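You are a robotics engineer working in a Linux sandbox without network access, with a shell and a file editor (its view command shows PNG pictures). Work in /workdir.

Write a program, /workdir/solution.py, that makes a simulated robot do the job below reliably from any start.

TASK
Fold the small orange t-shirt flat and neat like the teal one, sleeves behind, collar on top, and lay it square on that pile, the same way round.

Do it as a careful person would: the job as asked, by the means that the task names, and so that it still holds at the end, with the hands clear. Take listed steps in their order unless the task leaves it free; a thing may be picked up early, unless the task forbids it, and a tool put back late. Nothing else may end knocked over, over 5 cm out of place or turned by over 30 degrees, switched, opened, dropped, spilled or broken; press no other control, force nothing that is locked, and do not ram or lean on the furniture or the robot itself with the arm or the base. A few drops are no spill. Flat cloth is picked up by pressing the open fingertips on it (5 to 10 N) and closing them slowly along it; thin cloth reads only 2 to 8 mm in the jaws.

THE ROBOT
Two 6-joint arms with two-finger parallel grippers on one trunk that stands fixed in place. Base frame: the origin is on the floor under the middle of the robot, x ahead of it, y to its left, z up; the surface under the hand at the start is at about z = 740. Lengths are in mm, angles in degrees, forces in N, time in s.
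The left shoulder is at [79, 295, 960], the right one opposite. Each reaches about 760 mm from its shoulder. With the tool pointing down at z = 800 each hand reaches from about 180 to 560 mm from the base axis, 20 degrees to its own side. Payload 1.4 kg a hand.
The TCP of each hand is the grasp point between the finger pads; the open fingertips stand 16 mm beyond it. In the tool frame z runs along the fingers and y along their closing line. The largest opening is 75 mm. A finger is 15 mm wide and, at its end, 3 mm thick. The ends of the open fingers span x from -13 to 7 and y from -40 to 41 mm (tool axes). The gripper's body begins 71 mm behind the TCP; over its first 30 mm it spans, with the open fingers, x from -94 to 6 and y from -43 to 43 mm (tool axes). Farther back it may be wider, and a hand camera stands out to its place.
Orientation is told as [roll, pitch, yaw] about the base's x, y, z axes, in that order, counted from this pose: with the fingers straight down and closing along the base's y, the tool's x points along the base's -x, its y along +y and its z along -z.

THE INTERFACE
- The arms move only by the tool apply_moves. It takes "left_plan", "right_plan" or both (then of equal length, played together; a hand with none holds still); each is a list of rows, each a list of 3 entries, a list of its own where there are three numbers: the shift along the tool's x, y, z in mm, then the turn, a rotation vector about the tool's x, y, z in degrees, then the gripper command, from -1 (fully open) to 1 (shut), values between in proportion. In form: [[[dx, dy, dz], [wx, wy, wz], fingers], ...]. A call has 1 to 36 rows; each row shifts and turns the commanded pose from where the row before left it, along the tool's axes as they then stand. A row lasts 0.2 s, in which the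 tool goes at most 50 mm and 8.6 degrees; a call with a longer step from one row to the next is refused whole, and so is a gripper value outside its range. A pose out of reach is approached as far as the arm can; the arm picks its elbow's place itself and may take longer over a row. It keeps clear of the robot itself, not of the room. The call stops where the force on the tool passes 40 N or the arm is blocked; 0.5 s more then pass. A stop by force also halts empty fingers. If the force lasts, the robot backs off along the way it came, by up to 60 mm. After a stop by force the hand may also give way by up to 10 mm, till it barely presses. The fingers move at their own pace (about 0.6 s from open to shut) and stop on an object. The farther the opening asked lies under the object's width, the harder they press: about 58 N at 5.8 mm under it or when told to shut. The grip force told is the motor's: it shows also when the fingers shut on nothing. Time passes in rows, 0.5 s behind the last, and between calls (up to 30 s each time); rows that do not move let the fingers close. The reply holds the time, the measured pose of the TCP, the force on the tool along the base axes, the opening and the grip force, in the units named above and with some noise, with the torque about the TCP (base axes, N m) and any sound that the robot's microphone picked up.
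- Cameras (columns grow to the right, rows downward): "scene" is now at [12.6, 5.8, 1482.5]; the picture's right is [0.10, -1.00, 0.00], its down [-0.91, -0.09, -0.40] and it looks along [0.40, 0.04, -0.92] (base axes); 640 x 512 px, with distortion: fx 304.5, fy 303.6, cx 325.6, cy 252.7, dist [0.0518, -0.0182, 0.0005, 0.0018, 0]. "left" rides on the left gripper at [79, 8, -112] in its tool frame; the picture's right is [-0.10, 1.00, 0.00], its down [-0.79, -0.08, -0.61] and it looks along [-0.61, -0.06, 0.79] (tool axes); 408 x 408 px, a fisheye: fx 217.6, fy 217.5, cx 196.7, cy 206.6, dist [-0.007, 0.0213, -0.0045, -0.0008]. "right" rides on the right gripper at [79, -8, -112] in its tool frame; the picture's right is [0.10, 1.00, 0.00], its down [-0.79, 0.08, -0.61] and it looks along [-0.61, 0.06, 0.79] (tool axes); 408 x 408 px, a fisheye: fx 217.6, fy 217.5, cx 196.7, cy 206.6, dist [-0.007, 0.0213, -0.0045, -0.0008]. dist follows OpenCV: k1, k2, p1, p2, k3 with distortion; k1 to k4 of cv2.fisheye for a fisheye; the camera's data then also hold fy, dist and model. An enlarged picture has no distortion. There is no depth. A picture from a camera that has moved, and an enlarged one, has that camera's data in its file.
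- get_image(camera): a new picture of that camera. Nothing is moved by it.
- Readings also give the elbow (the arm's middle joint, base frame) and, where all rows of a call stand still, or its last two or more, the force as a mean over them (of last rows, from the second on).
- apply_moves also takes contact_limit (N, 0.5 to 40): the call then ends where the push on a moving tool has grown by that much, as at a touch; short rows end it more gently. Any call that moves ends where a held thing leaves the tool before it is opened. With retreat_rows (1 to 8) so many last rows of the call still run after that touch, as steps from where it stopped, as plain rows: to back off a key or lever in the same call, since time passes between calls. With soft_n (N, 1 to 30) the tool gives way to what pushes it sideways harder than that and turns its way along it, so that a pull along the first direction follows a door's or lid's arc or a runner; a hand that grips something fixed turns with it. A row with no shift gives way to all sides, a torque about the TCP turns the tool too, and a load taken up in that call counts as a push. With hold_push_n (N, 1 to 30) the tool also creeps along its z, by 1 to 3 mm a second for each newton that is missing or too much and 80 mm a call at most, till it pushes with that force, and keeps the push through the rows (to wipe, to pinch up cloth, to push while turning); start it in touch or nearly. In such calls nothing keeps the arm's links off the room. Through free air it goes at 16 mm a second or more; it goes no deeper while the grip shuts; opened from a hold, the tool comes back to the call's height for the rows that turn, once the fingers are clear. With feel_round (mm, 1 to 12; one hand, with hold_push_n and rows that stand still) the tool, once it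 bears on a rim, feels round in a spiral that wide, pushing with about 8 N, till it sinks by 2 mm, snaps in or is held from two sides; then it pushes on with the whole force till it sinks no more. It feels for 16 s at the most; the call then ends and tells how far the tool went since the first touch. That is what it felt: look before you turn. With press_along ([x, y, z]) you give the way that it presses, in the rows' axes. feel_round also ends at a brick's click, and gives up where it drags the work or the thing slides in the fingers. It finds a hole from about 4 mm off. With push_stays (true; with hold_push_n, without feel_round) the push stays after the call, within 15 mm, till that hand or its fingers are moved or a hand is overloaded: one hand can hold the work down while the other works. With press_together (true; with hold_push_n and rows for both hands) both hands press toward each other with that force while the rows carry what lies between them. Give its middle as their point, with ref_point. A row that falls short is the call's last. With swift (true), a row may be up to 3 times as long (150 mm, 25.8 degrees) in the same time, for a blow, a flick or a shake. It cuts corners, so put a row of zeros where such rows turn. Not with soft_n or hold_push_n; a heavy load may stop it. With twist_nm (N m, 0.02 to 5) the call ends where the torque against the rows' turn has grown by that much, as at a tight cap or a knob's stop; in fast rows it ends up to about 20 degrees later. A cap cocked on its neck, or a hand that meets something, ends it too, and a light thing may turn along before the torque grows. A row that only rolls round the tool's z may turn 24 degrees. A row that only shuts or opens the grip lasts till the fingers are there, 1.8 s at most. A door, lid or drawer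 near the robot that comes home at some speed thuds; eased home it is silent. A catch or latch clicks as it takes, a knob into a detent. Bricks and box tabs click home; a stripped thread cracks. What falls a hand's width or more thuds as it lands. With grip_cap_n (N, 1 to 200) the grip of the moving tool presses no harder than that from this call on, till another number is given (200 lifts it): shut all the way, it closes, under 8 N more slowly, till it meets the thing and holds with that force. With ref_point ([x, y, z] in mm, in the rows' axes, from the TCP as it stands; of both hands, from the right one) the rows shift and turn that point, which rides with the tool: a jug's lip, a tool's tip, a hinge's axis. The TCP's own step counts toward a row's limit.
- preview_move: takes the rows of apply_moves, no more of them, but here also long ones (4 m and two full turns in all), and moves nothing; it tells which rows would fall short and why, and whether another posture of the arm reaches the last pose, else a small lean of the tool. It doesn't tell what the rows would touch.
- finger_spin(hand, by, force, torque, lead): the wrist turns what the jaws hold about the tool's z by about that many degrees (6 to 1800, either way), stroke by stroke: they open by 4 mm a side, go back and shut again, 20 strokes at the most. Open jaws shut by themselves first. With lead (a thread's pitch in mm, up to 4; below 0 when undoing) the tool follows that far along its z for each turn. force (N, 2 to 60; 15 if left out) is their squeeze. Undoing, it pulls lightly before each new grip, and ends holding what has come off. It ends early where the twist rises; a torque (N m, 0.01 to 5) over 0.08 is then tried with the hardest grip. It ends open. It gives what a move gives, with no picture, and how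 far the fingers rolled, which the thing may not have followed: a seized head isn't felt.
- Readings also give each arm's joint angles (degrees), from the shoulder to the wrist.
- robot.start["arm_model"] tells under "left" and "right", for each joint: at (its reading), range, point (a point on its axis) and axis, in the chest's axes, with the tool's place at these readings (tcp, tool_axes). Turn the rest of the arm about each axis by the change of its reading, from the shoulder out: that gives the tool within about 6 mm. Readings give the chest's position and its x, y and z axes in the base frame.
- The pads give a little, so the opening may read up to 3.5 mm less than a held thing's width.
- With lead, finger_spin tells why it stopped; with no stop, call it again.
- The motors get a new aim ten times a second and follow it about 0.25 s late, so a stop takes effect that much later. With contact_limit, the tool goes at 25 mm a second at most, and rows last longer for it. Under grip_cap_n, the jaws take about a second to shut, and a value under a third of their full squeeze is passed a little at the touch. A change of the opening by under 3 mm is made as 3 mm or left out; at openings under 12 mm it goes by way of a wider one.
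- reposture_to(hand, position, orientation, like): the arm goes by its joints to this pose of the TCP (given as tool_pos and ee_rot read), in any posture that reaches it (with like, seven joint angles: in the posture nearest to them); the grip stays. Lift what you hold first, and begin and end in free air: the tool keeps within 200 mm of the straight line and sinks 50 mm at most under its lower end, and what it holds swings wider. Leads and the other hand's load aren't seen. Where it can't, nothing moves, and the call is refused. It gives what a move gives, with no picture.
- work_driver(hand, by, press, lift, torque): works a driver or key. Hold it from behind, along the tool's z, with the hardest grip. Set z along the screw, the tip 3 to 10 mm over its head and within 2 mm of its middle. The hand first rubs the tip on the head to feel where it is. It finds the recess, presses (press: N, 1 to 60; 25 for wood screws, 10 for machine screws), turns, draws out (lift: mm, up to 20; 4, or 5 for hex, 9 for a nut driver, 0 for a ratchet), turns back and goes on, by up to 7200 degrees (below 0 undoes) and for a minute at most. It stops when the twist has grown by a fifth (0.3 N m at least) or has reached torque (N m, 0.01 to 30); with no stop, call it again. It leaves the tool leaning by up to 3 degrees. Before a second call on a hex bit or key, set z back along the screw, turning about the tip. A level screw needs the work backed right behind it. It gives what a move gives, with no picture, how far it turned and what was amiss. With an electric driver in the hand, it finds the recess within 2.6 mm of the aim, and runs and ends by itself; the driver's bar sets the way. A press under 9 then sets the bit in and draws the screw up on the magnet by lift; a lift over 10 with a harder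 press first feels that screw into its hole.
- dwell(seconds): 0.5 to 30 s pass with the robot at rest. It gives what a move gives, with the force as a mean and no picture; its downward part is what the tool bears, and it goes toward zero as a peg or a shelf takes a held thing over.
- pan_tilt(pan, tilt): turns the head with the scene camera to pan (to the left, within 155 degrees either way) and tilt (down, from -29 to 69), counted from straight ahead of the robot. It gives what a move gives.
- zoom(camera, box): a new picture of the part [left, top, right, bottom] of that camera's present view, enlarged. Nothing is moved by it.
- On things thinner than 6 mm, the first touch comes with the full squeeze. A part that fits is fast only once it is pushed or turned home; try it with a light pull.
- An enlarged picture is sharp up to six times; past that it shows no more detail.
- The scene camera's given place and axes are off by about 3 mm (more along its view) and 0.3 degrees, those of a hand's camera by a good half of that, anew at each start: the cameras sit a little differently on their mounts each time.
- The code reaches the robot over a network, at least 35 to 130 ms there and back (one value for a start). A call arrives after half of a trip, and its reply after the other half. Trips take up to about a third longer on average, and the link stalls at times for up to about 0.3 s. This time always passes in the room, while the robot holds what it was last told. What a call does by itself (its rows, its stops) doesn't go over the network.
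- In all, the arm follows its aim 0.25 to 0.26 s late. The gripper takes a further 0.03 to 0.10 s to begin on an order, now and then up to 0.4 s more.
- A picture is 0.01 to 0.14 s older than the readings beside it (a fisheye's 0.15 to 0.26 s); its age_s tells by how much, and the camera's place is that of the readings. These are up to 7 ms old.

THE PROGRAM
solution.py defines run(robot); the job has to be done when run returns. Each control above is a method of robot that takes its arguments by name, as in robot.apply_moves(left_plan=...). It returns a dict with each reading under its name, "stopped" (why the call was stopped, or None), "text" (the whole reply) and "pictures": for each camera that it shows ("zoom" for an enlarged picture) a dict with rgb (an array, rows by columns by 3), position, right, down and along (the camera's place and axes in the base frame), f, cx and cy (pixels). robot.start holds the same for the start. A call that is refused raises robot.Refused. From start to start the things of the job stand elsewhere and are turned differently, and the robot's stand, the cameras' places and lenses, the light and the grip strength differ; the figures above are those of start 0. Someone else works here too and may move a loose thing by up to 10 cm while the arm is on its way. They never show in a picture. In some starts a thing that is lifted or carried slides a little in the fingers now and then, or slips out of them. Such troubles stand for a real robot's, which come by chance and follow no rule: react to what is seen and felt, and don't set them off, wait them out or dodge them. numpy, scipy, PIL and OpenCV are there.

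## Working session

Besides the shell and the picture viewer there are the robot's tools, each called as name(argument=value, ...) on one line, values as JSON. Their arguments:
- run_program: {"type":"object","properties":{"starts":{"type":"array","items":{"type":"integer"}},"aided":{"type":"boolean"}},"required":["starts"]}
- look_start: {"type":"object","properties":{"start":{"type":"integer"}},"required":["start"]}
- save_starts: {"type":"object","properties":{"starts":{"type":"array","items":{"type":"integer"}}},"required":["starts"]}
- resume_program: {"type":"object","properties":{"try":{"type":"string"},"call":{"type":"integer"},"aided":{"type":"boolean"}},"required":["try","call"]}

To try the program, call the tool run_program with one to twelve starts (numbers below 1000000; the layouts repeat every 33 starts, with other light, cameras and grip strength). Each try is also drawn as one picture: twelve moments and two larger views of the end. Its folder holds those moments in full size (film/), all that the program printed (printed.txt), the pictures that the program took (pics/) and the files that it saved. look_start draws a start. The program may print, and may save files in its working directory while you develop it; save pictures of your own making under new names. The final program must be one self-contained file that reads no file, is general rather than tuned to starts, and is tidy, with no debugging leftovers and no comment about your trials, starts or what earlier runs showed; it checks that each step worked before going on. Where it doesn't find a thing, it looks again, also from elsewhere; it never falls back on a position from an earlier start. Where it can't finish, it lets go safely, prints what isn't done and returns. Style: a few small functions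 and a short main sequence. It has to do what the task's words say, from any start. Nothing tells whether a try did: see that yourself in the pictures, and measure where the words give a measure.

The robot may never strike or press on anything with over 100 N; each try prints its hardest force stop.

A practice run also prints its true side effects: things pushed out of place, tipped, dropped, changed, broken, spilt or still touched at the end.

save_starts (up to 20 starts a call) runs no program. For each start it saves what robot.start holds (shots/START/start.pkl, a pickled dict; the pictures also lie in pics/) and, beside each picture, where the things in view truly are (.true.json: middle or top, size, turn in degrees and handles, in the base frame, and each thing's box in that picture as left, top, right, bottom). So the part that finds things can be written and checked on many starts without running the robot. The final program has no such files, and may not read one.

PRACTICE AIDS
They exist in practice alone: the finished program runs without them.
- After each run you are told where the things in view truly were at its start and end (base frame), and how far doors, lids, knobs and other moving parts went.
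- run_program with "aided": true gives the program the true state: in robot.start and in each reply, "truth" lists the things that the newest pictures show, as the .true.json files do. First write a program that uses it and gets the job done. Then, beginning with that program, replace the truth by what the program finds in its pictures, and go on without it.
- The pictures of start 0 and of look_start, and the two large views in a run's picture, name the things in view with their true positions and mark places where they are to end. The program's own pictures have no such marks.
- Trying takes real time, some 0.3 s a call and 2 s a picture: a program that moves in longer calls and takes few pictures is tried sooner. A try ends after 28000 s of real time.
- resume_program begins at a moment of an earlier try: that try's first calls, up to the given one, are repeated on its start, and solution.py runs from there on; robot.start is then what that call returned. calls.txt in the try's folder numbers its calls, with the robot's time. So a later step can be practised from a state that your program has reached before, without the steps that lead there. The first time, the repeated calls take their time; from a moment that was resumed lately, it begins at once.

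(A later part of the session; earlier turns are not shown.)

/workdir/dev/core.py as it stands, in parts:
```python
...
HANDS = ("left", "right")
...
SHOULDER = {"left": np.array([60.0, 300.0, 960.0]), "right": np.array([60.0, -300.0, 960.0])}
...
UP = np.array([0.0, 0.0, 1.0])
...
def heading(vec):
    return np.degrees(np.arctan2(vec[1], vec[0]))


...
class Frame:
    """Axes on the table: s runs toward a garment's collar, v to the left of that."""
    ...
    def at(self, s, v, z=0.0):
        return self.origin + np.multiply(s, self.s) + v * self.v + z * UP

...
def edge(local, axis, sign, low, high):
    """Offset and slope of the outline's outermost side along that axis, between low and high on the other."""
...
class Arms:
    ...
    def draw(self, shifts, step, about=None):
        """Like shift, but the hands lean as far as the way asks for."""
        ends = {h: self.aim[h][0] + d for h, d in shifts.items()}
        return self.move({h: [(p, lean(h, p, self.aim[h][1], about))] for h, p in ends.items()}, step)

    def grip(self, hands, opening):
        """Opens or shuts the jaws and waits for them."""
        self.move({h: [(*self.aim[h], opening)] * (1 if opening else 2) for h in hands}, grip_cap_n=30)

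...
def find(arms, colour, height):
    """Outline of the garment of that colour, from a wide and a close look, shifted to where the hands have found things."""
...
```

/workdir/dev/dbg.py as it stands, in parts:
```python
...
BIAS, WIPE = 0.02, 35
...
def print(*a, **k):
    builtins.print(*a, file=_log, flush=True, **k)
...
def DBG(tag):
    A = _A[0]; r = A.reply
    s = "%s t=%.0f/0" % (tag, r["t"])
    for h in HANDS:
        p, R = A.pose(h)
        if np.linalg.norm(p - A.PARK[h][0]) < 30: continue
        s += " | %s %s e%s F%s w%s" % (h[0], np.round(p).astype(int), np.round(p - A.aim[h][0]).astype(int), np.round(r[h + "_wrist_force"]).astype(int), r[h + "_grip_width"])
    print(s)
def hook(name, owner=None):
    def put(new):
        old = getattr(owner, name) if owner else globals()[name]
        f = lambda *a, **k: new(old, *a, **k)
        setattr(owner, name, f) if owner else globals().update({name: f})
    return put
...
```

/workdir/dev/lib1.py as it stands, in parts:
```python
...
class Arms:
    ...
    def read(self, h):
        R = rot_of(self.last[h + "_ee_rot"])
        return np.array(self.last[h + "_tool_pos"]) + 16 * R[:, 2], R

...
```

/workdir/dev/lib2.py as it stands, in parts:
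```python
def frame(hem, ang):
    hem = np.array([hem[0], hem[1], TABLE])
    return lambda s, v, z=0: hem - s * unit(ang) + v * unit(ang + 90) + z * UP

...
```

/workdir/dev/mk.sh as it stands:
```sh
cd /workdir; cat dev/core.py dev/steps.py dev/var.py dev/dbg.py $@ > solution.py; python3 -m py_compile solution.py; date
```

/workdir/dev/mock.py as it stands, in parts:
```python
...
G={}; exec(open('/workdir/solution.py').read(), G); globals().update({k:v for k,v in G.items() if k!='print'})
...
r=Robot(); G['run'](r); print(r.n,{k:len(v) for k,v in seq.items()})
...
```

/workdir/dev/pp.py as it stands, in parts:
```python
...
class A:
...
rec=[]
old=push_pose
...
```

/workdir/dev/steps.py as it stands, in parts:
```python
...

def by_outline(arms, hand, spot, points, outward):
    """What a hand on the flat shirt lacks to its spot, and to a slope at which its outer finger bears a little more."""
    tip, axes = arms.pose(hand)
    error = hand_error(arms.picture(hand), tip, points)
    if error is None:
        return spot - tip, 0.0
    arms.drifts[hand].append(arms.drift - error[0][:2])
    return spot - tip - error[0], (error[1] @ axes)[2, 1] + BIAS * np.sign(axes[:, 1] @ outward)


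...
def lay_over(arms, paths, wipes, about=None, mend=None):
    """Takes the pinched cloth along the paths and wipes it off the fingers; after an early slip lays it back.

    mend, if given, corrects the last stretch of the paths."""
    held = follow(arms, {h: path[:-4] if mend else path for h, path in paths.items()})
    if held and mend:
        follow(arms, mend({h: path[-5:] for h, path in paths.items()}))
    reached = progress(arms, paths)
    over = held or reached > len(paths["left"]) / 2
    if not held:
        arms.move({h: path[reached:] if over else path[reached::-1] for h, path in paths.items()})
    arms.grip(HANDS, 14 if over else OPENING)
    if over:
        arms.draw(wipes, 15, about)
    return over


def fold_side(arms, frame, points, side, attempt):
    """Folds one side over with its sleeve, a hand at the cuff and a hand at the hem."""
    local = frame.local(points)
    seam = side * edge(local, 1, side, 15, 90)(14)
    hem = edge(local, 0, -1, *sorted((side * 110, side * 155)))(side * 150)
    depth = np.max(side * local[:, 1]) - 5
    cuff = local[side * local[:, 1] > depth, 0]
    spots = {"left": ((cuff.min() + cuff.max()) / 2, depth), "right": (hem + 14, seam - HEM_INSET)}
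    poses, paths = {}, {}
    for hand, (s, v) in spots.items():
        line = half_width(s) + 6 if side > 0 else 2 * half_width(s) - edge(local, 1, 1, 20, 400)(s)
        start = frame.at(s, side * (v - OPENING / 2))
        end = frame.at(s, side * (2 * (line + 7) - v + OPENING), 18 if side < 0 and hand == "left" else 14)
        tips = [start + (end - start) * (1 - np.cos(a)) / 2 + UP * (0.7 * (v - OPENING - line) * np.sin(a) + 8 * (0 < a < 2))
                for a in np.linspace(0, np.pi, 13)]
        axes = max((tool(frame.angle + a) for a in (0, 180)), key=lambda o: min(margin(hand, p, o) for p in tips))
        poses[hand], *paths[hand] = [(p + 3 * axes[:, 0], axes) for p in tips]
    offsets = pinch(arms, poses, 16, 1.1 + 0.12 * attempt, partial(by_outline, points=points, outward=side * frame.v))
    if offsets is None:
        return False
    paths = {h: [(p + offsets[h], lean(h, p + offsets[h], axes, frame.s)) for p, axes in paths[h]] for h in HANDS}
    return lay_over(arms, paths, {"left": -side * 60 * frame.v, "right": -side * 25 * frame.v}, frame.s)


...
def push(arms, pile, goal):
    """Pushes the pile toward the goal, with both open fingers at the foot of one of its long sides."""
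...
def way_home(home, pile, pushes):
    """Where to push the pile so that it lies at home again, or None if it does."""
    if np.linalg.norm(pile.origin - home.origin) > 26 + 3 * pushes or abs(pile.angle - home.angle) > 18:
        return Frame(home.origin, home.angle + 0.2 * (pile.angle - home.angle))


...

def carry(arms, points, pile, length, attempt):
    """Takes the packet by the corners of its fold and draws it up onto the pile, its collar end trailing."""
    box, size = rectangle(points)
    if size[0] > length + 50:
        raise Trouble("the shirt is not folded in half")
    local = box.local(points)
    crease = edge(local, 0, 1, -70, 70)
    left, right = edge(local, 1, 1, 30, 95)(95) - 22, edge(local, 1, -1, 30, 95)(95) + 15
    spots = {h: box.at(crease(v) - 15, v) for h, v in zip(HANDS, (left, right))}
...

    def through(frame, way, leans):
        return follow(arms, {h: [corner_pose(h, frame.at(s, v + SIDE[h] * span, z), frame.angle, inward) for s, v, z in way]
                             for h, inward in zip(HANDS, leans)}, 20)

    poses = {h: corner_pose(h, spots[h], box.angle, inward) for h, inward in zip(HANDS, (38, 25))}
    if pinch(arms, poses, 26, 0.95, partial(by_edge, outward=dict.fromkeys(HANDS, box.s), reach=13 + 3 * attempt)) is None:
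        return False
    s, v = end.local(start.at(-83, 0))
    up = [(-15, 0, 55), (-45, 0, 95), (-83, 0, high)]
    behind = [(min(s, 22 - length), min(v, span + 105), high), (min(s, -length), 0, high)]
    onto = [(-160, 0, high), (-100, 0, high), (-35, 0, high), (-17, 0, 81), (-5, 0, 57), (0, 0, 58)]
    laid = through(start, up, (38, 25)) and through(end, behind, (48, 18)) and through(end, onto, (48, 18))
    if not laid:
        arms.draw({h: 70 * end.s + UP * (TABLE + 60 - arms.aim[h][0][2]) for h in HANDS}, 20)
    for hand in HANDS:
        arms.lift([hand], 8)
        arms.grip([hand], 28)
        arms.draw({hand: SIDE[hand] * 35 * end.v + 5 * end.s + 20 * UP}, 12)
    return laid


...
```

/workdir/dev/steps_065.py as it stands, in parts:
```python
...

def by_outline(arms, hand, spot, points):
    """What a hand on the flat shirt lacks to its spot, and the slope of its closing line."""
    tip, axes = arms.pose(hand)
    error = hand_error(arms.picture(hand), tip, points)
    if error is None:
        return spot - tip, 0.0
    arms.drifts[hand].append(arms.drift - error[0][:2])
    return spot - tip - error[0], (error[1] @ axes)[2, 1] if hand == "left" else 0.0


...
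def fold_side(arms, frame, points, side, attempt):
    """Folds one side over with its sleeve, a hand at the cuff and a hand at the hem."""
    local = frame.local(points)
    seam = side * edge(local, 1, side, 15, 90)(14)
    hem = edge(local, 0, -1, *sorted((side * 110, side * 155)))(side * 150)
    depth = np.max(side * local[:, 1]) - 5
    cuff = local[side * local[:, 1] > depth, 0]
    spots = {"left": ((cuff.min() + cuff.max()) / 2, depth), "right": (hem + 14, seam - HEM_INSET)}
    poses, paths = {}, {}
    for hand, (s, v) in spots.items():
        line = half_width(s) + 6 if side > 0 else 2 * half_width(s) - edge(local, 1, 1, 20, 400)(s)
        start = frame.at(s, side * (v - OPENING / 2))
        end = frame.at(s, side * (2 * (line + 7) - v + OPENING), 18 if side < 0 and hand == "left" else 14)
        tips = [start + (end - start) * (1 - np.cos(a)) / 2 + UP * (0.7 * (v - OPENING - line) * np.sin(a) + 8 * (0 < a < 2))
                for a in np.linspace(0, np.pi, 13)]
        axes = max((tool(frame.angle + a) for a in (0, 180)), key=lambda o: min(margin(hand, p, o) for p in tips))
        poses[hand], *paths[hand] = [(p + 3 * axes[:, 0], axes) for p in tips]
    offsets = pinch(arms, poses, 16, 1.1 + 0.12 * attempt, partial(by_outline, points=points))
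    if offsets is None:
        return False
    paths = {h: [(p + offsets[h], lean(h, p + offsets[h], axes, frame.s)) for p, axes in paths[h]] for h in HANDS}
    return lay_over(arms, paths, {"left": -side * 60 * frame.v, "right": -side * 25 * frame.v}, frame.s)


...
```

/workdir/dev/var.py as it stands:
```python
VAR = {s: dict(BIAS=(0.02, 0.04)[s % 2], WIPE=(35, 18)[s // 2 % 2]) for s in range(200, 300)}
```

```bash
cd /workdir; cat dev/dbg.py; cat dev/mock.py; cat dev/pin3.py; cat dev/pp.py
```

```text
# ---- development hooks
import time, builtins, re, os
HEM_INSET, LOWER_HALF, SHORT, SKEW, STAGE, STOP = 4, 208, 22, 35, 0, 0
BIAS, WIPE = 0.02, 35
_log = open("log.txt", "w")
def print(*a, **k):
    builtins.print(*a, file=_log, flush=True, **k)
_A = []
def DBG(tag):
    A = _A[0]; r = A.reply
    s = "%s t=%.0f/0" % (tag, r["t"])
    for h in HANDS:
        p, R = A.pose(h)
        if np.linalg.norm(p - A.PARK[h][0]) < 30: continue
        s += " | %s %s e%s F%s w%s" % (h[0], np.round(p).astype(int), np.round(p - A.aim[h][0]).astype(int), np.round(r[h + "_wrist_force"]).astype(int), r[h + "_grip_width"])
    print(s)
def hook(name, owner=None):
    def put(new):
        old = getattr(owner, name) if owner else globals()[name]
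        f = lambda *a, **k: new(old, *a, **k)
        setattr(owner, name, f) if owner else globals().update({name: f})
    return put
@hook("__init__", Arms)
def _(old, self, robot):
    old(self, robot); _A.append(self)
    v = VAR.get("run%d" % int(re.findall(r"(\d+)_start", os.getcwd())[-1]), VAR.get(int(re.findall(r"start(\d+)", os.getcwd())[-1]), {}))
    print(v); globals().update(v)
    if "drift" in v: self.drifts = {h: [np.array(v["drift"])] for h in HANDS}
@hook("fit")
def _(old, model, points, angles):
    frame, gap = old(model, points, angles); local = frame.local(points)
    try: e = "v+ %s v- %s" % (edge(local, 1, 1, 20, 240)((20, 240)).round(), edge(local, 1, -1, 20, 240)((20, 240)).round())
    except Trouble: e = ""
    print("frame", frame.origin[:2].round(), round(frame.angle, 1), "gap %.1f" % gap, e, "ext", local.min(0).round(), local.max(0).round())
    return frame, gap
@hook("pinch")
def _(old, arms, poses, height, firm, guide):
    def told(arms, h, spot):
        m, t = guide(arms, h, spot)
        DBG("pressed %s" % {h: m[:2].round().tolist() + [float(round(np.degrees(t), 1))]})
        return m, t
    _W.clear(); r = old(arms, poses, height, firm, told)
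    DBG("lifted %s" % arms.drift.round(1)) if r is not None else print("lifted failed w%s w%s" % tuple(_W[-2] if len(_W) > 1 else (-1, -1)))
    return r
_W = []
@hook("grip", Arms)
def _(old, self, hands, opening):
    if opening == 14: DBG("over")
    if opening == 28 and hands == ["left"]: DBG("down")
    old(self, hands, opening); _W.append([self.width(h) for h in HANDS])
@hook("onto_hem")
def _(old, arms, frame, paths):
    new = old(arms, frame, paths)
    a, b = (np.array([p[h][-1][0] for h in HANDS]) for p in (paths, new))
    print("trim", (frame.local(b.mean(0)) - frame.local(a.mean(0))).round(), "turn %.1f" % (heading(b[0] - b[1]) - heading(a[0] - a[1])))
    return new
@hook("push")
def _(old, arms, pile, goal):
    print("push", pile.origin[:2].round(), round(pile.angle, 1), "goal", goal.origin[:2].round(), round(goal.angle)); old(arms, pile, goal)
@hook("move_pile")
def _(old, arms, colour, *a):
    f, size = old(arms, colour, *a); print(colour, f.origin[:2].round(), round(f.angle, 1), size.round()); return f, size
@hook("carry")
def _(old, arms, points, *a):
    box, size = rectangle(points); print("packet", box.origin[:2].round(), round(box.angle, 1), size.round()); return old(arms, points, *a)
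@hook("check")
def _(old, arms, pile, size):
    box = old(arms, pile, size); points = arms.seen["orange"][0] + arms.drift; local = pile.local(points)
    print("LAID", pile.local(box.origin).round(), round(box.angle - pile.angle, 1), rectangle(points, pile.angle)[1].round(), local.min(0).round(), local.max(0).round())
    if SIDES: SIDEVIEW(arms, pile)
    return box
SIDES = 0
def SIDEVIEW(arms, pile):
    for tip, axes in ((pile.at(0, -215, 45), tool(pile.angle + 90 - 25, 48)), (pile.at(0, 215, 45), tool(pile.angle - 90 + 25, 48))):
        h = "right" if pile.local(tip)[1] < 0 else "left"
        arms.seen.clear()
        arms.swing({h: (tip + 120 * UP, axes)}, 75)
        arms.move({h: [(tip + 10 * UP, lean(h, tip + 10 * UP, axes))]})
        arms.picture(h)
        arms.leave([h], 200)
@hook("fold")
def _(old, arms, name, *a, **k):
    if STAGE <= ("first side", "second side", "collar half").index(name): old(arms, name, *a, **k)
@hook("stack")
def _(old, arms):
    print("packet", rectangle(find(arms, "orange", 14))[1].round()) if STOP else old(arms)
@hook("disturbed", Arms)
def _(old, self):
    r = old(self)
    if r: print("strays")
    return r
@hook("move", Arms)
def _(old, self, paths, *a, **k):
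    for h, path in paths.items():
        m = [margin(h, g[0], g[1]) for g in path]
        if min(m) < 0:
            g = path[int(np.argmin(m))]
            print("  !! margin", h, np.round(g[0]), np.round(joints(h, *g[:2])[0]), np.round(joints(h, *g[:2])[1]))
    ok = old(self, paths, *a, **k)
    if not ok:
        print("  stopped:", str(self.reply["stopped"])[:120], [l[:200] for l in self.reply["text"].split("\n") if "out of reach" in l]); DBG("  at")
    elif a[:1] in ((6,), (22,)) or k.get("step") in (6, 22): DBG("beside" if 6 in (a[:1] + (k.get("step"),)) else "pushed")
    return ok
# runs solution.py on a perfect robot whose `find` gives made-up outlines; catches slips of the pen
import os, sys, types, numpy as np
os.makedirs('/tmp/999_start0', exist_ok=True); os.chdir('/tmp/999_start0')
G={}; exec(open('/workdir/solution.py').read(), G); globals().update({k:v for k,v in G.items() if k!='print'})
sys.path.insert(0,'/workdir/dev'); from util import load
class Robot:
    class Refused(Exception): pass
    def __init__(s):
        s.p={'left':(np.array([377.,212,952]),DOWN),'right':(np.array([268.,-53,993]),DOWN)}; s.w={'left':75,'right':75}; s.start=s.reply(); s.n=0
    def reply(s):
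        r=dict(stopped=None,text='',t=0)
        for h,(p,R) in s.p.items():
            q=p.copy(); q[2]+=max(0,742-(p+16*R[:,2])[2])
            r.update({h+'_tool_pos':q.tolist(),h+'_ee_rot':Rotation.from_matrix(R@DOWN).as_euler('xyz',degrees=True).tolist(),h+'_grip_width':s.w[h],h+'_gripper_force':0,h+'_wrist_force':[0,0,0]})
        return r
    def apply_moves(s,**k):
        s.n+=1
        for h in HANDS:
            assert 0<len(k.get(h+'_plan',[0]))<=36
            for d,w,g in k.get(h+'_plan',[]):
                assert np.linalg.norm(d)<=50 and np.linalg.norm(w)<=8.6,(d,w)
                p,R=s.p[h]; s.p[h]=(p+R@d,R@Rotation.from_rotvec(w,degrees=True).as_matrix()); s.w[h]=max(3,37.5*(1-g))
        return s.reply()
    def pan_tilt(s,**k): return s.reply()
    def get_image(s,camera): return dict(pictures={camera:load('/workdir/runs/063_start201/pics/000_'+camera)})
def put(m,x,y,a):
    F=Frame((x,y),a); return (F.origin+m[:,:1]*F.s+m[:,1:]*F.v)[:,:2]
def box(x,y,a,L,W):
    t=np.arange(0,1,0.004); m=np.vstack([np.c_[L*(t-.5),0*t+s*W/2] for s in (1,-1)]+[np.c_[0*t+s*L/2,W*(t-.5)] for s in (1,-1)]); return put(m,x,y,a)
seq={'orange':[put(pattern(),680,70,185),put(pattern(),495,-170,92),put(pattern(v_high=84),480,-170,92),put(pattern(v_high=84),330,-170,90),put(pattern(-84,84),340,-170,88),put(pattern(-84,84),226,10,0),
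  box(352,12,8,212,170),box(350,10,6,228,180),box(400,-300,8,222,190),box(400,-300,8,222,190),box(412,-410,10,222,190)],'teal':[box(413,-403,10,219,189)]*3+[box(400,-300,8,219,189)]}
def find(arms,colour,height):
    o=seq[colour].pop(0); arms.seen={}; arms.seen.setdefault(colour,(o,height)); return o
G['find']=find; G['hand_error']=lambda *a:None; G['cloth_end']=lambda *a:None; Arms.disturbed=lambda s:False
r=Robot(); G['run'](r); print(r.n,{k:len(v) for k,v in seq.items()})
if os.path.exists('log.txt'): print(''.join(l[:130].rstrip()+'\n' for l in open('log.txt') if not l.startswith('pressed')))
import sys,glob,re
for run in sys.argv[1].split(','):
  for d in sorted(glob.glob(f'/workdir/runs/{run}_start*'),key=lambda d:int(d.split('start')[-1])):
    st=1; out=[]
    for l in open(d+'/log.txt'):
        if l.startswith('lifted'): out.append('%s%s'%('?abCK'[min(st,4)],'/'.join(re.findall(r'w([\d.]+)',l))))
        if l.startswith('over'): st+=1
        if l.startswith('  stopped'): out.append('STOP')
        if l.startswith('packet'): out.append(re.sub(r'[ .]+',' ',l[l.rindex('['):].strip()))
        if l.startswith('LAID'): out.append(re.sub(r' +',' ',l.strip()).replace('. ',' ').replace('.]',']'))
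        if l.startswith('Not'): out.append('NOT')
    print(run,d.split('start')[-1].rjust(4),' '.join(o for o in out if len(sys.argv)<3 or o[0] not in sys.argv[2]))
import re,glob,sys
exec(open('core.py').read()+open('steps.py').read())
def pose(tip,yaw):
    options = [(abs(a) + 3 * abs(b), tool(yaw, a, b),a,b) for a in range(-20, 21, 5) for b in range(-30, 31, 3)]
    o=min(options, key=lambda o: o[0] + 20 * max(0, 4 - margin("right", tip, o[1]))); return o[2],o[3],round(margin("right",tip,o[1]))
class A:
    def approach(s,*a): return False
    def leave(s,*a): pass
rec=[]
old=push_pose
def push_pose(tip,yaw): rec.append((pose(tip,yaw),round(yaw))); return old(tip,yaw)
for d in sorted(sum((glob.glob(f'/workdir/runs/{r}_start*') for r in sys.argv[1:]),[])):
    for l in open(d+'/log.txt'):
        if l.startswith('push ['):
            n=[float(x) for x in re.findall(r"-?\d+\.?\d*",l)]; rec.clear()
            push(A(),Frame(n[:2],n[2]),Frame(n[3:5],n[5])); print(d[-12:],n,[r[0] for r in rec[2:-1:2]])
```

```bash
cd /workdir/dev; python3 pp.py 064 065 072 | cut -c1-220; ls /workdir/shots | wc -l; ls /workdir/shots | tr '\n' ' '
```

```text
064_start212 [441.0, -491.0, -22.6, 460.0, -270.0, 12.0] [(0, 0, 26), (0, 0, 33), (0, 0, 33), (0, 0, 27)]
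064_start212 [470.0, -273.0, 11.7, 441.0, -488.0, -14.0] [(0, 0, 39), (0, 0, 38), (0, 0, 36), (0, 0, 34)]
064_start213 [548.0, -347.0, 10.6, 490.0, -260.0, 20.0] [(20, 9, 4), (15, 6, 6), (15, 0, 4), (5, 0, 6)]
064_start213 [502.0, -261.0, 14.7, 546.0, -343.0, 10.0] [(0, 0, 37), (0, 0, 34), (0, 0, 32), (0, 0, 30)]
064_start215 [366.0, -502.0, -12.2, 390.0, -300.0, 0.0] [(0, 0, 41), (0, 0, 47), (0, 0, 51), (0, 0, 50)]
064_start215 [390.0, -294.0, 3.1, 363.0, -503.0, -4.0] [(0, 0, 48), (0, 0, 40), (0, 0, 30), (0, 0, 20)]
064_start216 [352.0, -294.0, -11.6, 380.0, -240.0, -12.0] [(0, 0, 37), (0, 0, 37), (0, 0, 35), (0, 0, 31)]
064_start216 [372.0, -240.0, -12.9, 349.0, -293.0, -10.0] [(0, 0, 45), (0, 0, 48), (0, 0, 51), (0, 0, 54)]
064_start217 [357.0, -377.0, 25.0, 380.0, -240.0, -8.0] [(0, 0, 51), (0, 0, 53), (0, 0, 40), (0, 0, 29)]
064_start217 [368.0, -241.0, -4.4, 346.0, -369.0, 23.0] [(0, 0, 49), (0, 0, 50), (0, 0, 37), (0, 0, 21)]
064_start218 [466.0, -315.0, 0.5, 460.0, -270.0, 12.0] [(0, 0, 27), (0, 0, 26), (0, 0, 25), (0, 0, 24)]
064_start218 [457.0, -253.0, 12.6, 463.0, -302.0, 4.0] [(0, 0, 41), (0, 0, 41), (0, 0, 41), (0, 0, 40)]
064_start219 [443.0, -335.0, 31.6, 410.0, -260.0, 16.0] [(0, 0, 27), (0, 0, 41), (0, 0, 47), (0, 0, 52)]
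064_start219 [415.0, -269.0, 12.0, 444.0, -334.0, 28.0] [(0, 0, 44), (0, 0, 35), (0, 0, 25), (0, 0, 14)]
064_start220 [353.0, -363.0, -17.8, 390.0, -250.0, -16.0] [(0, 0, 48), (0, 0, 42), (0, 0, 35), (0, 0, 28)]
064_start220 [380.0, -256.0, -15.3, 343.0, -362.0, -15.0] [(0, 0, 47), (0, 0, 51), (0, 0, 54), (0, 0, 53)]
064_start221 [359.0, -335.0, 1.5, 390.0, -260.0, -12.0] [(0, 0, 47), (0, 0, 43), (0, 0, 38), (0, 0, 35)]
064_start221 [391.0, -278.0, -15.9, 362.0, -337.0, 0.0] [(0, 0, 46), (0, 0, 51), (0, 0, 53), (0, 0, 47)]
064_start222 [426.0, -561.0, -5.0, 420.0, -290.0, 8.0] [(10, 0, 10), (0, 0, 23), (0, 0, 42), (0, 0, 47)]
064_start222 [415.0, -293.0, 8.7, 425.0, -560.0, -1.0] [(0, 0, 42), (0, 0, 32), (0, 0, 21), (0, 0, 11)]
064_start223 [556.0, -476.0, 18.8, 480.0, -260.0, 20.0] [(20, 15, 8), (20, 0, 9), (0, 0, 5), (0, 0, 27)]
064_start223 [480.0, -242.0, 14.5, 551.0, -468.0, 18.0] [(0, 0, 40), (0, 0, 28), (0, 0, 16), (0, 0, 5)]
065_start224 [449.0, -434.0, 1.4, 430.0, -290.0, 12.0] [(0, 0, 20), (0, 0, 32), (0, 0, 41), (0, 0, 43)]
065_start224 [425.0, -295.0, 12.8, 442.0, -437.0, 5.0] [(0, 0, 38), (0, 0, 33), (0, 0, 28), (0, 0, 23)]
065_start225 [339.0, -468.0, 22.1, 390.0, -250.0, -16.0] [(0, 0, 44), (0, 0, 54), (0, 0, 43), (0, 0, 29)]
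065_start225 [382.0, -248.0, -19.1, 342.0, -457.0, 13.0] [(0, 0, 46), (0, 0, 56), (0, 0, 37), (0, 0, 10)]
065_start226 [324.0, -389.0, -12.9, 390.0, -250.0, -16.0] [(0, 0, 46), (0, 0, 42), (0, 0, 39), (0, 0, 28)]
065_start226 [387.0, -228.0, -27.8, 329.0, -373.0, -21.0] [(0, 0, 43), (0, 0, 50), (0, 0, 55), (0, 0, 48)]
065_start227 [429.0, -338.0, 9.0, 420.0, -290.0, 12.0] [(0, 0, 41), (0, 0, 42), (0, 0, 44), (0, 0, 45)]
065_start227 [419.0, -292.0, 14.4, 425.0, -340.0, 15.0] [(0, 0, 37), (0, 0, 34), (0, 0, 32), (0, 0, 29)]
065_start228 [437.0, -392.0, 30.3, 400.0, -290.0, 12.0] [(0, 0, 20), (0, 0, 40), (0, 0, 47), (0, 0, 53)]
065_start228 [392.0, -293.0, 6.8, 432.0, -394.0, 27.0] [(0, 0, 47), (0, 0, 34), (0, 0, 20), (0, 0, 4)]
065_start229 [407.0, -355.0, -19.1, 420.0, -270.0, 0.0] [(0, 0, 40), (0, 0, 41), (0, 0, 42), (0, 0, 43)]
065_start229 [429.0, -273.0, 3.0, 410.0, -362.0, -12.0] [(0, 0, 42), (0, 0, 44), (0, 0, 44), (0, 0, 45)]
065_start230 [304.0, -511.0, -3.9, 390.0, -250.0, -16.0] [(0, 0, 47), (0, 0, 55), (0, 0, 46), (0, 0, 28)]
065_start230 [406.0, -237.0, -17.9, 316.0, -485.0, -5.0] [(0, 0, 40), (0, 0, 52), (0, 0, 44), (0, 0, 24)]
065_start231 [451.0, -384.0, 24.1, 420.0, -290.0, 12.0] [(0, 0, 18), (0, 0, 35), (0, 0, 44), (0, 0, 49)]
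065_start231 [411.0, -288.0, 14.9, 450.0, -385.0, 28.0] [(0, 0, 38), (0, 0, 28), (0, 0, 17), (0, 0, 5)]
065_start232 [366.0, -415.0, 6.6, 390.0, -310.0, 4.0] [(0, 0, 51), (0, 0, 53), (0, 0, 55), (0, 0, 56)]
065_start232 [376.0, -314.0, 4.9, 363.0, -415.0, 9.0] [(0, 0, 44), (0, 0, 38), (0, 0, 31), (0, 0, 24)]
065_start233 [425.0, -471.0, 30.7, 390.0, -310.0, 4.0] [(0, 0, 7), (0, 0, 36), (0, 0, 49), (0, 0, 55)]
065_start233 [384.0, -314.0, -6.0, 420.0, -468.0, 22.0] [(0, 0, 55), (0, 0, 38), (0, 0, 18), (-20, 0, 6)]
065_start234 [379.0, -423.0, 24.6, 390.0, -300.0, 0.0] [(0, 0, 44), (0, 0, 51), (0, 0, 56), (0, 0, 45)]
065_start234 [361.0, -293.0, 1.8, 369.0, -421.0, 20.0] [(0, 0, 52), (0, 0, 40), (0, 0, 26), (0, 0, 10)]
065_start235 [386.0, -380.0, 0.7, 390.0, -300.0, 0.0] [(0, 0, 49), (0, 0, 51), (0, 0, 53), (0, 0, 51)]
065_start235 [382.0, -273.0, -6.4, 381.0, -357.0, -5.0] [(0, 0, 52), (0, 0, 54), (0, 0, 52), (0, 0, 47)]
072_start213 [547.0, -346.0, 10.6, 490.0, -260.0, 20.0] [(20, 9, 5), (20, 3, 4), (15, 0, 5), (5, 0, 6)]
072_start213 [500.0, -252.0, 9.1, 545.0, -336.0, 5.0] [(0, 0, 44), (0, 0, 41), (0, 0, 38), (0, 0, 36)]
072_start217 [355.0, -375.0, 25.0, 380.0, -240.0, -8.0] [(0, 0, 52), (0, 0, 52), (0, 0, 40), (0, 0, 29)]
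072_start217 [367.0, -247.0, -10.9, 350.0, -373.0, 16.0] [(0, 0, 50), (0, 0, 55), (0, 0, 41), (0, 0, 27)]
072_start226 [323.0, -389.0, -12.9, 390.0, -250.0, -16.0] [(0, 0, 46), (0, 0, 42), (0, 0, 39), (0, 0, 28)]
072_start226 [379.0, -224.0, -27.3, 320.0, -369.0, -20.0] [(0, 0, 43), (0, 0, 50), (0, 0, 56), (0, 0, 45)]
072_start228 [437.0, -391.0, 30.4, 400.0, -290.0, 12.0] [(0, 0, 20), (0, 0, 40), (0, 0, 47), (0, 0, 53)]
072_start228 [394.0, -290.0, 5.2, 431.0, -391.0, 26.0] [(0, 0, 49), (0, 0, 36), (0, 0, 22), (0, 0, 6)]
072_start230 [303.0, -511.0, -3.9, 390.0, -250.0, -16.0] [(0, 0, 47), (0, 0, 56), (0, 0, 45), (0, 0, 28)]
072_start230 [391.0, -258.0, -18.6, 306.0, -509.0, -6.0] [(0, 0, 45), (0, 0, 55), (0, 0, 41), (0, 0, 19)]
072_start230 [338.0, -518.0, -0.1, 306.0, -509.0, -2.0] [(0, 0, 22), (0, 0, 30), (0, 0, 38), (0, 0, 43)]
072_start230 [326.0, -482.0, -2.8, 306.0, -509.0, -3.0] [(0, 0, 23), (0, 0, 21), (0, 0, 20), (0, 0, 18)]
072_start235 [386.0, -381.0, 0.6, 390.0, -300.0, 0.0] [(0, 0, 49), (0, 0, 51), (0, 0, 53), (0, 0, 51)]
072_start235 [383.0, -273.0, -8.1, 383.0, -356.0, -7.0] [(0, 0, 52), (0, 0, 54), (0, 0, 54), (0, 0, 49)]
072_start236 [417.0, -563.0, 18.9, 390.0, -270.0, -8.0] [(10, 0, 4), (0, 0, 29), (0, 0, 51), (0, 0, 41)]
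072_start236 [376.0, -290.0, -8.5, 412.0, -572.0, 17.0] [(0, 0, 54), (0, 0, 38), (0, 0, 11), (-20, 30, 0)]
072_start238 [413.0, -401.0, 9.9, 400.0, -310.0, 8.0] [(0, 0, 40), (0, 0, 44), (0, 0, 47), (0, 0, 50)]
072_start238 [387.0, -297.0, 6.3, 405.0, -397.0, 9.0] [(0, 0, 46), (0, 0, 40), (0, 0, 33), (0, 0, 26)]
072_start239 [407.0, -388.0, 18.3, 390.0, -310.0, 8.0] [(0, 0, 41), (0, 0, 45), (0, 0, 50), (0, 0, 53)]
072_start239 [374.0, -300.0, 7.0, 399.0, -382.0, 17.0] [(0, 0, 47), (0, 0, 38), (0, 0, 30), (0, 0, 20)]
072_start240 [363.0, -296.0, -6.6, 390.0, -240.0, -8.0] [(0, 0, 41), (0, 0, 41), (0, 0, 39), (0, 0, 35)]
072_start240 [383.0, -232.0, -2.9, 366.0, -291.0, -4.0] [(0, 0, 45), (0, 0, 47), (0, 0, 50), (0, 0, 52)]
072_start243 [427.0, -479.0, 28.1, 390.0, -310.0, 4.0] [(0, 0, 4), (0, 0, 34), (0, 0, 48), (0, 0, 56)]
072_start243 [387.0, -321.0, -0.7, 429.0, -480.0, 23.0] [(0, 0, 49), (0, 0, 32), (0, 0, 13), (-20, 9, 4)]
33
0 1 10 11 12 13 14 15 16 17 18 19 2 20 21 22 23 24 25 26 27 28 29 3 30 31 32 4 5 6 7 8 9 
```

```bash
cd /workdir/dev; cat exp_hook.py; python3 pin3.py 064,065,072
```

```text
def run(robot):
    arms = Arms(robot)
    for h in HANDS: arms.aim[h] = (arms.aim[h][0] - 4 * UP, arms.aim[h][1])
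    frame = Frame((508, -110), 91.8); side = 1
    n = [0]
    def shot():
        cv2.imwrite("v_%d.png" % n[0], robot.zoom(camera="left", box=[130, 110, 270, 250])["pictures"]["zoom"]["rgb"][..., ::-1]); n[0] += 1; DBG("s")
    arms.grip(HANDS, 14)
    arms.draw({"left": -side * 60 * frame.v, "right": -side * 25 * frame.v}, 15, frame.s); shot()
    arms.draw({h: UP * 40 for h in HANDS}, 30); shot()
    arms.grip(["left"], 75); shot()
    arms.draw({"left": UP * 30}, 30); shot()
    arms.draw({"left": UP * 50}, 30); shot()
    arms.draw({"left": UP * 50}, 30); shot()
064  212 a3.1/3.6 b2.5/3.8 C1.5/2.8 [232 176 ] K2.0/5.7 LAID [-1 2] 2.0 [225 187] [-113 -94] [113 93]
064  213 a2.0/3.6 b2.2/3.6 C3.2/2.2 [226 193 ] K4.0/4.8 LAID [-2 4] -2.2 [226 207] [-115 -99] [108 108]
064  214 a3.2/3.6 b3.2/2.2 C3.2/2.9 [219 173 ] K3.2/5.0 LAID [-4 10] -3.3 [216 193] [-115 -83] [104 111]
064  215 a2.0/3.5 b2.9/3.5 C2.9/2.9 [227 174 ] K2.0/6.1 LAID [-3 -1] 6.0 [217 185] [-118 -99] [113 90]
064  216 a1.9/3.6 b3.2/3.7 C2.9/2.9 [230 186 ] K2.2/4.8 LAID [-4 1] 1.8 [222 194] [-116 -97] [109 97]
064  217 a2.2/2.2 b2.0/3.8 C3.0/2.8 [236 182 ] K5.0/4.0 LAID [-6 11] 5.2 [230 190] [-121 -86] [115 105]
064  218 a1.9/3.7 b2.2/3.7 C1.6/3.1 [227 184 ] K5.6/3.4 LAID [-3 14] 1.0 [221 199] [-115 -87] [109 113]
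064  219 a2.2/3.6 b2.5/3.6 C2.9/2.5 [220 180 ] K2.9/4.3 LAID [1 0] 0.4 [220 189] [-108 -93] [112 95]
064  220 a2.0/2.6 b2.0/0.0 b3.2/2.3 C3.5/2.6 [231 183 ] K2.0/4.9 LAID [-10 -2] 2.7 [228 203] [-123 -110] [107 95]
064  221 a2.0/3.5 b3.1/3.1 C3.5/2.7 [229 185 ] K2.7/5.1 LAID [ 3 -2] 2.1 [229 194] [-114 -100] [115 93]
064  222 a2.6/2.6 b3.1/3.5 C3.3/2.0 [224 170 ] K4.6/5.3 LAID [-1 1] 1.2 [223 171] [-112 -86] [111 86]
064  223 a2.0/2.9 b2.9/3.7 C3.3/2.9 [228 179 ] K2.2/5.1 LAID [-3 9] 0.6 [224 191] [-115 -85] [109 106]
065  224 a2.0/3.0 b3.0/3.5 C3.0/2.8 [226 172 ] K3.5/5.5 LAID [-7 -3] 1.9 [222 180] [-116 -93] [106 86]
065  225 a2.1/3.5 b2.4/3.8 C3.1/3.1 [215 177 ] K5.9/4.9 STOP LAID [6 9] -0.4 [219 188] [-103 -82] [116 106]
065  226 a2.1/2.3 b2.3/3.7 C3.0/3.0 [229 195 ] K3.2/4.6 NOT LAID [ 1 16] -6.0 [229 203] [-116 -82] [119 123]
065  227 a2.1/3.8 b2.8/3.8 C3.1/2.8 [223 176 ] K4.9/5.2 LAID [-4 -2] 6.1 [222 186] [-119 -96] [108 93]
065  228 a2.5/2.7 b2.3/3.2 C2.9/3.9 [229 178 ] K2.3/5.1 LAID [-6 1] 2.0 [228 194] [-120 -96] [109 97]
065  229 a2.0/2.7 b1.7/3.1 C2.7/3.1 STOP [224 176 ] K4.1/5.4 LAID [ 5 -5] 3.5 [220 187] [-108 -98] [113 86]
065  230 a2.6/3.5 b3.3/3.3 C3.3/2.2 [233 175 ] K5.9/4.2 NOT LAID [10 27] 2.2 [226 185] [-102 -68] [125 117]
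065  231 a3.0/3.0 b1.7/3.6 C1.7/3.0 [227 187 ] K1.5/5.3 LAID [-1 -0] 7.0 [216 197] [-112 -103] [115 97]
065  232 a2.0/3.2 b2.6/3.2 C2.9/2.0 [227 182 ] K2.3/4.6 LAID [-3 -0] 2.9 [225 201] [-113 -104] [113 97]
065  233 a1.9/3.0 b2.2/3.7 C3.2/3.0 [236 188 ] K4.2/5.1 LAID [-3 5] -1.5 [220 199] [-114 -94] [108 105]
065  234 a2.6/3.7 b3.0/3.7 C3.0/2.6 [226 171 ] K1.9/4.8 LAID [-8 6] 0.2 [219 180] [-117 -83] [101 97]
065  235 a1.8/2.3 b2.3/3.7 C3.5/0.9 C3.7/2.5 [217 198 ] K5.3/2.3 NOT LAID [-5 24] -5.6 [233 210] [-117 -77] [112 126]
072  213 a1.8/2.4 b1.6/3.4 C3.6/2.8 [227 190 ] K4.2/3.6 NOT LAID [-0 10] -6.3 [232 212] [-120 -94] [109 119]
072  217 a2.0/2.0 b3.0/2.8 C3.2/3.0 [224 185 ] K4.0/4.0 LAID [-4 4] -2.6 [221 191] [-115 -90] [107 102]
072  226 a2.1/3.9 b3.0/3.9 C3.2/2.5 [225 185 ] K2.1/4.6 NOT LAID [-8 18] -5.5 [224 195] [-123 -78] [108 121]
072  228 a3.4/2.3 b2.7/3.6 C1.6/3.1 [232 187 ] K2.9/5.9 LAID [-5 3] 0.4 [233 199] [-122 -100] [112 100]
072  230 a2.0/2.2 b2.9/3.5 C3.3/1.8 [228 172 ] K5.3/5.3 LAID [3 3] 1.4 [219 185] [-107 -88] [112 95]
072  235 a0.0/32.9 a3.5/3.0 b2.8/3.2 C3.5/0.0 C3.5/2.3 [222 194 ] K3.5/1.6 NOT LAID [-3 25] -7.3 [231 200] [-117 -78] [106 132]
072  236 a2.1/2.1 b2.1/2.7 C2.9/2.7 [228 169 ] K1.9/5.7 LAID [-7 -7] 4.8 [219 176] [-117 -98] [105 81]
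072  237 a1.8/3.6 NOT
072  238 a2.1/3.5 b1.8/2.4 C1.4/2.8 [226 181 ] K2.1/4.9 LAID [-7 6] -0.2 [226 196] [-119 -92] [106 104]
072  239 a2.5/3.7 b3.5/3.7 C1.8/2.8 [231 170 ] K5.1/5.1 LAID [-6 8] 1.0 [223 185] [-119 -84] [104 100]
072  240 a2.6/3.6 b2.7/3.9 C2.6/2.4 [224 174 ] K4.8/4.6 LAID [2 5] 2.5 [216 175] [-105 -85] [109 92]
072  243 a2.6/3.5 b2.9/2.9 C3.2/0.0 C3.2/2.6 [199 185 ] K4.2/4.5 LAID [ 1 -1] 0.7 [210 198] [-104 -98] [106 100]
```

```bash
cd /workdir/dev; cp core.py core_072.py; cp steps.py steps_072.py; cp dbg.py dbg_072.py
python3 - <<'E'
import re
s=open('steps.py').read()
s=s.replace('''def by_outline(arms, hand, spot, points, outward):
    """What a hand on the flat shirt lacks to its spot, and to a slope at which its outer finger bears a little more."""''','''def by_outline(arms, hand, spot, points):
    """What a hand on the flat shirt lacks to its spot, and the slope of the line between its fingertips."""''')
s=s.replace("(error[1] @ axes)[2, 1] + BIAS * np.sign(axes[:, 1] @ outward)","(error[1] @ axes)[2, 1]")
s=s.replace("partial(by_outline, points=points, outward=side * frame.v)","partial(by_outline, points=points)")
s=s.replace('''        arms.draw(wipes, 15, about)
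    return over''','''        arms.draw(wipes, 15, about)
        arms.draw(dict.fromkeys(HANDS, 35 * UP), 20, about)
        arms.grip(HANDS, 75)
    return over''')
s=s.replace("for a in range(-20, 21, 5) for b in range(-30, 31, 3)]","for a in range(-35, 21, 5) for b in range(-15, 16, 3)]")
s=s.replace('''    """Where to push the pile so that it lies at home again, or None if it does."""
    if np.linalg.norm(pile.origin - home.origin) > 26 + 3 * pushes or abs(pile.angle - home.angle) > 18:
        return Frame(home.origin, home.angle + 0.2 * (pile.angle - home.angle))''','''    """Where to push the pile so that it lies at home again, as nearly as the wrist can turn, or None if it does."""
    if np.linalg.norm(pile.origin - home.origin) > 26 + 3 * pushes or abs(pile.angle - home.angle) > 19 + pushes:
        most = max(home.angle - 12, 45 + heading(home.origin - SHOULDER["right"]))
        return Frame(home.origin, min(home.angle + 0.2 * (pile.angle - home.angle), most))''')
s=s.replace('''def carry(arms, points, pile, length, attempt):''','''def squared(arms, pile, hands):
    """The frame between the hands, shifted and turned so that the packet trailing from them comes square on the pile."""
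    try:
        local = pile.local(find(arms, "orange", 60))
        middle = (edge(local, 1, 1, -100, 20) + edge(local, 1, -1, -100, 20)) / 2
    except Trouble:
        return hands
    aside, swing = 3 - middle(pile.local(hands.origin)[0] - 25), -np.degrees(np.arctan(middle[1]))
    return Frame(hands.at(0, np.clip(aside, -25, 25)), hands.angle + np.clip(swing, -10, 10))


def carry(arms, points, pile, length, attempt):''')
s=s.replace('''    onto = [(-160, 0, high), (-100, 0, high), (-35, 0, high), (-17, 0, 81), (-5, 0, 57), (0, 0, 58)]
    laid = through(start, up, (38, 25)) and through(end, behind, (48, 18)) and through(end, onto, (48, 18))
''','''    onto = [(-160, 0, high), (-100, 0, high), (-42, 0, high), (-25, 0, 80)]
    laid = through(start, up, (38, 25)) and through(end, behind) and through(end, onto)
    if laid:
        end = squared(arms, pile, end)
        laid = through(end, [(-8, 0, 78), (0, 0, 66), (2, 0, 58)])
''')
s=s.replace("def through(frame, way, leans):","def through(frame, way, leans=(48, 18)):")
open('steps.py','w').write(s)
d=open('dbg.py').read()
d=d.replace('''@hook("push")''','''@hook("squared")
def _(old, arms, pile, hands):
    DBG("hover"); new = old(arms, pile, hands); local = pile.local(arms.seen["orange"][0] + arms.drift)
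    print("squared", hands.local(new.origin).round(), "turn %.1f" % (new.angle - hands.angle), "edges", [edge(local, 1, k, -100, 20)((-100, 20)).round() for k in (1, -1)], "tail", local[:, 0].min().round())
    return new
@hook("push")''',1)
d=d.replace("BIAS, WIPE = 0.02, 35","WIPE = 28")
open('dbg.py','w').write(d)
open('var.py','w').write("VAR = {}\n")
p=open('pp.py').read()
p=p.replace("range(-20, 21, 5) for b in range(-30, 31, 3)","range(-35, 21, 5) for b in range(-15, 16, 3)")
open('pp.py','w').write(p)
E
python3 - <<'E'
import os
os.chdir('/workdir/dev')
src=open('pp.py').read().split("for d in sorted")[0]
exec(src)
for p,h in [((376,-290,-8.5),(412,-572,23.7)),((387,-321,-.7),(429,-480,29)),((384,-314,-6),(420,-468,29)),((392,-293,6.8),(432,-394,36)),((480,-242,14.5),(551,-468,26)),((382,-248,-19),(342,-457,28))]:
    P=Frame(p[:2],p[2]); G=way_home(Frame(h[:2],h[2]),P,0); rec.clear(); push(A(),P,G); print(p,h,round(G.angle),[r[0] for r in rec[2:]])
E
python3 pp.py 064 072 | grep -v "\[(0, 0, [0-9]*), (0, 0, [0-9]*), (0, 0, [0-9]*), (0, 0, [0-9]*)\]"
```

```text
(376, -290, -8.5) (412, -572, 23.7) 12 [(0, 0, 55), (0, 0, 51), (0, 0, 40), (0, 0, 28), (0, 0, 15), (-5, 0, 5), (-35, 0, 3), (-20, 0, 5)]
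(387, -321, -0.7) (429, -480, 29) 19 [(0, 0, 50), (0, 0, 42), (0, 0, 34), (0, 0, 25), (0, 0, 16), (0, 0, 7), (-15, 0, 5), (0, 0, 4)]
(384, -314, -6) (420, -468, 29) 20 [(0, 0, 55), (0, 0, 48), (0, 0, 39), (0, 0, 29), (0, 0, 19), (0, 0, 9), (-15, 0, 6), (0, 0, 5)]
(392, -293, 6.8) (432, -394, 36) 30 [(0, 0, 47), (0, 0, 40), (0, 0, 33), (0, 0, 25), (0, 0, 17), (0, 0, 9), (-10, 0, 6), (0, 0, 7)]
(480, -242, 14.5) (551, -468, 26) 24 [(0, 0, 40), (0, 0, 33), (0, 0, 26), (0, 0, 19), (0, 0, 12), (0, 0, 5), (-20, 0, 4), (-5, 0, 4)]
(382, -248, -19) (342, -457, 28) 16 [(0, 0, 46), (0, 0, 51), (0, 0, 56), (0, 0, 46), (0, 0, 35), (0, 0, 22), (0, 0, 6), (0, 0, 16)]
064_start213 [548.0, -347.0, 10.6, 490.0, -260.0, 20.0] [(20, 9, 4), (15, 6, 6), (15, 0, 4), (5, 0, 6)]
064_start222 [426.0, -561.0, -5.0, 420.0, -290.0, 8.0] [(10, 0, 10), (0, 0, 23), (0, 0, 42), (0, 0, 47)]
064_start223 [556.0, -476.0, 18.8, 480.0, -260.0, 20.0] [(20, 15, 8), (20, 0, 9), (0, 0, 5), (0, 0, 27)]
072_start213 [547.0, -346.0, 10.6, 490.0, -260.0, 20.0] [(20, 9, 5), (20, 3, 4), (15, 0, 5), (5, 0, 6)]
072_start236 [417.0, -563.0, 18.9, 390.0, -270.0, -8.0] [(10, 0, 4), (0, 0, 29), (0, 0, 51), (0, 0, 41)]
072_start236 [376.0, -290.0, -8.5, 412.0, -572.0, 17.0] [(0, 0, 54), (0, 0, 38), (0, 0, 11), (-35, 0, -6)]
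072_start243 [387.0, -321.0, -0.7, 429.0, -480.0, 23.0] [(0, 0, 49), (0, 0, 32), (0, 0, 13), (-25, 0, 4)]
```

```bash
cd /workdir/dev; sed -i 's/range(-35, 21, 5)/range(-25, 21, 5)/' steps.py pp.py; sed -i 's/most = max(home.angle - 12, 45 + heading/most = max(home.angle - 14, 43 + heading/' steps.py
python3 - <<'E'
import os
os.chdir('/workdir/dev')
src=open('pp.py').read().split("for d in sorted")[0]
exec(src)
for p,h in [((376,-290,-8.5),(412,-572,23.7)),((387,-321,-.7),(429,-480,29)),((384,-314,-6),(420,-468,29)),((392,-293,6.8),(432,-394,36)),((480,-242,14.5),(551,-468,26)),((382,-248,-19),(342,-457,28))]:
    P=Frame(p[:2],p[2]); G=way_home(Frame(h[:2],h[2]),P,0); rec.clear(); push(A(),P,G); print(p,h,round(G.angle),[r[0] for r in rec[2:]])
E
sed -i 's/box(350,10,6,228,180),box(400,-300,8,222,190),/box(350,10,6,228,180),box(376,-296,3,222,190),box(400,-300,8,222,190),/' mock.py
cd /workdir; bash dev/mk.sh; python3 dev/mock.py | tail -22
```

```text
(376, -290, -8.5) (412, -572, 23.7) 10 [(0, 0, 55), (0, 0, 52), (0, 0, 40), (0, 0, 29), (0, 0, 17), (0, 0, 5), (-25, 0, 3), (-10, 0, 4)]
(387, -321, -0.7) (429, -480, 29) 17 [(0, 0, 50), (0, 0, 42), (0, 0, 34), (0, 0, 26), (0, 0, 18), (0, 0, 9), (-10, 0, 6), (0, 0, 7)]
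(384, -314, -6) (420, -468, 29) 18 [(0, 0, 55), (0, 0, 48), (0, 0, 39), (0, 0, 30), (0, 0, 21), (0, 0, 11), (-10, 0, 6), (0, 0, 7)]
(392, -293, 6.8) (432, -394, 36) 29 [(0, 0, 47), (0, 0, 40), (0, 0, 33), (0, 0, 26), (0, 0, 18), (0, 0, 10), (-5, 0, 5), (0, 0, 9)]
(480, -242, 14.5) (551, -468, 26) 24 [(0, 0, 40), (0, 0, 33), (0, 0, 26), (0, 0, 19), (0, 0, 12), (0, 0, 5), (-20, 0, 4), (-5, 0, 4)]
(382, -248, -19) (342, -457, 28) 14 [(0, 0, 46), (0, 0, 51), (0, 0, 56), (0, 0, 47), (0, 0, 36), (0, 0, 24), (0, 0, 9), (0, 0, 18)]
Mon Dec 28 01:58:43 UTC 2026
lifted [0. 0.] t=0/0 | l [567 161 756] e[0 0 0] F[0 0 0] w3 | r [ 475 -159  756] e[0 0 0] F[0 0 0] w3
over t=0/0 | l [283 162 758] e[0 0 0] F[0 0 0] w3 | r [ 386 -159  754] e[0 0 0] F[0 0 0] w3
frame [ 340. -170.] 88.0 gap 0.7 v+ [84. 84.] v- [-84. -84.] ext [ -0. -84.] [450.  84.]
frame [226.  10.] 0.0 gap 0.7 v+ [84. 84.] v- [-84. -84.] ext [ -0. -84.] [450.  84.]
lifted [0. 0.] t=0/0 | l [631  85 756] e[0 0 0] F[0 0 0] w3 | r [631 -65 756] e[0 0 0] F[0 0 0] w3
trim [ -4. -15.] turn 8.0
over t=0/0 | l [261  63 764] e[0 0 0] F[0 0 0] w3 | r [280 -72 764] e[0 0 0] F[0 0 0] w3
push [ 413. -403.] 10.0 goal [ 400. -310.] 8
beside t=0/0 | r [ 432 -496  750] e[0 0 0] F[0 0 0] w75.0
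pushed t=0/0 | r [ 408 -405  750] e[0 0 0] F[0 0 0] w75.0
teal [ 400. -300.] 8.0 [219. 189.]
packet [350.  10.] 6.0 [228. 180.]
lifted [0. 0.] t=0/0 | l [441  90 756] e[0 0 0] F[0 0 0] w3 | r [457 -57 756] e[0 0 0] F[0 0 0] w3
hover t=0/0 | l [ 459 -214  818] e[0 0 0] F[0 0 0] w3 | r [ 481 -367  819] e[0 0 0] F[0 0 0] w3
squared [-0.  4.] turn 5.0 edges [array([110.,  99.]), array([-82., -92.])] tail -142.0
down t=0/0 | l [ 479 -208  804] e[0 0 0] F[0 0 0] w3 | r [ 513 -358  797] e[0 0 0] F[0 0 0] w3
LAID [0. 0.] -0.0 [222. 190.] [-111.  -95.] [111.  95.]
push [ 400. -300.] 8.0 goal [ 413. -403.] 10
beside t=0/0 | r [ 395 -205  750] e[0 0 0] F[0 0 0] w75.0
pushed t=0/0 | r [ 397 -309  750] e[0 0 0] F[0 0 0] w75.0
orange [ 412. -410.] 10.0 [222. 190.]
```

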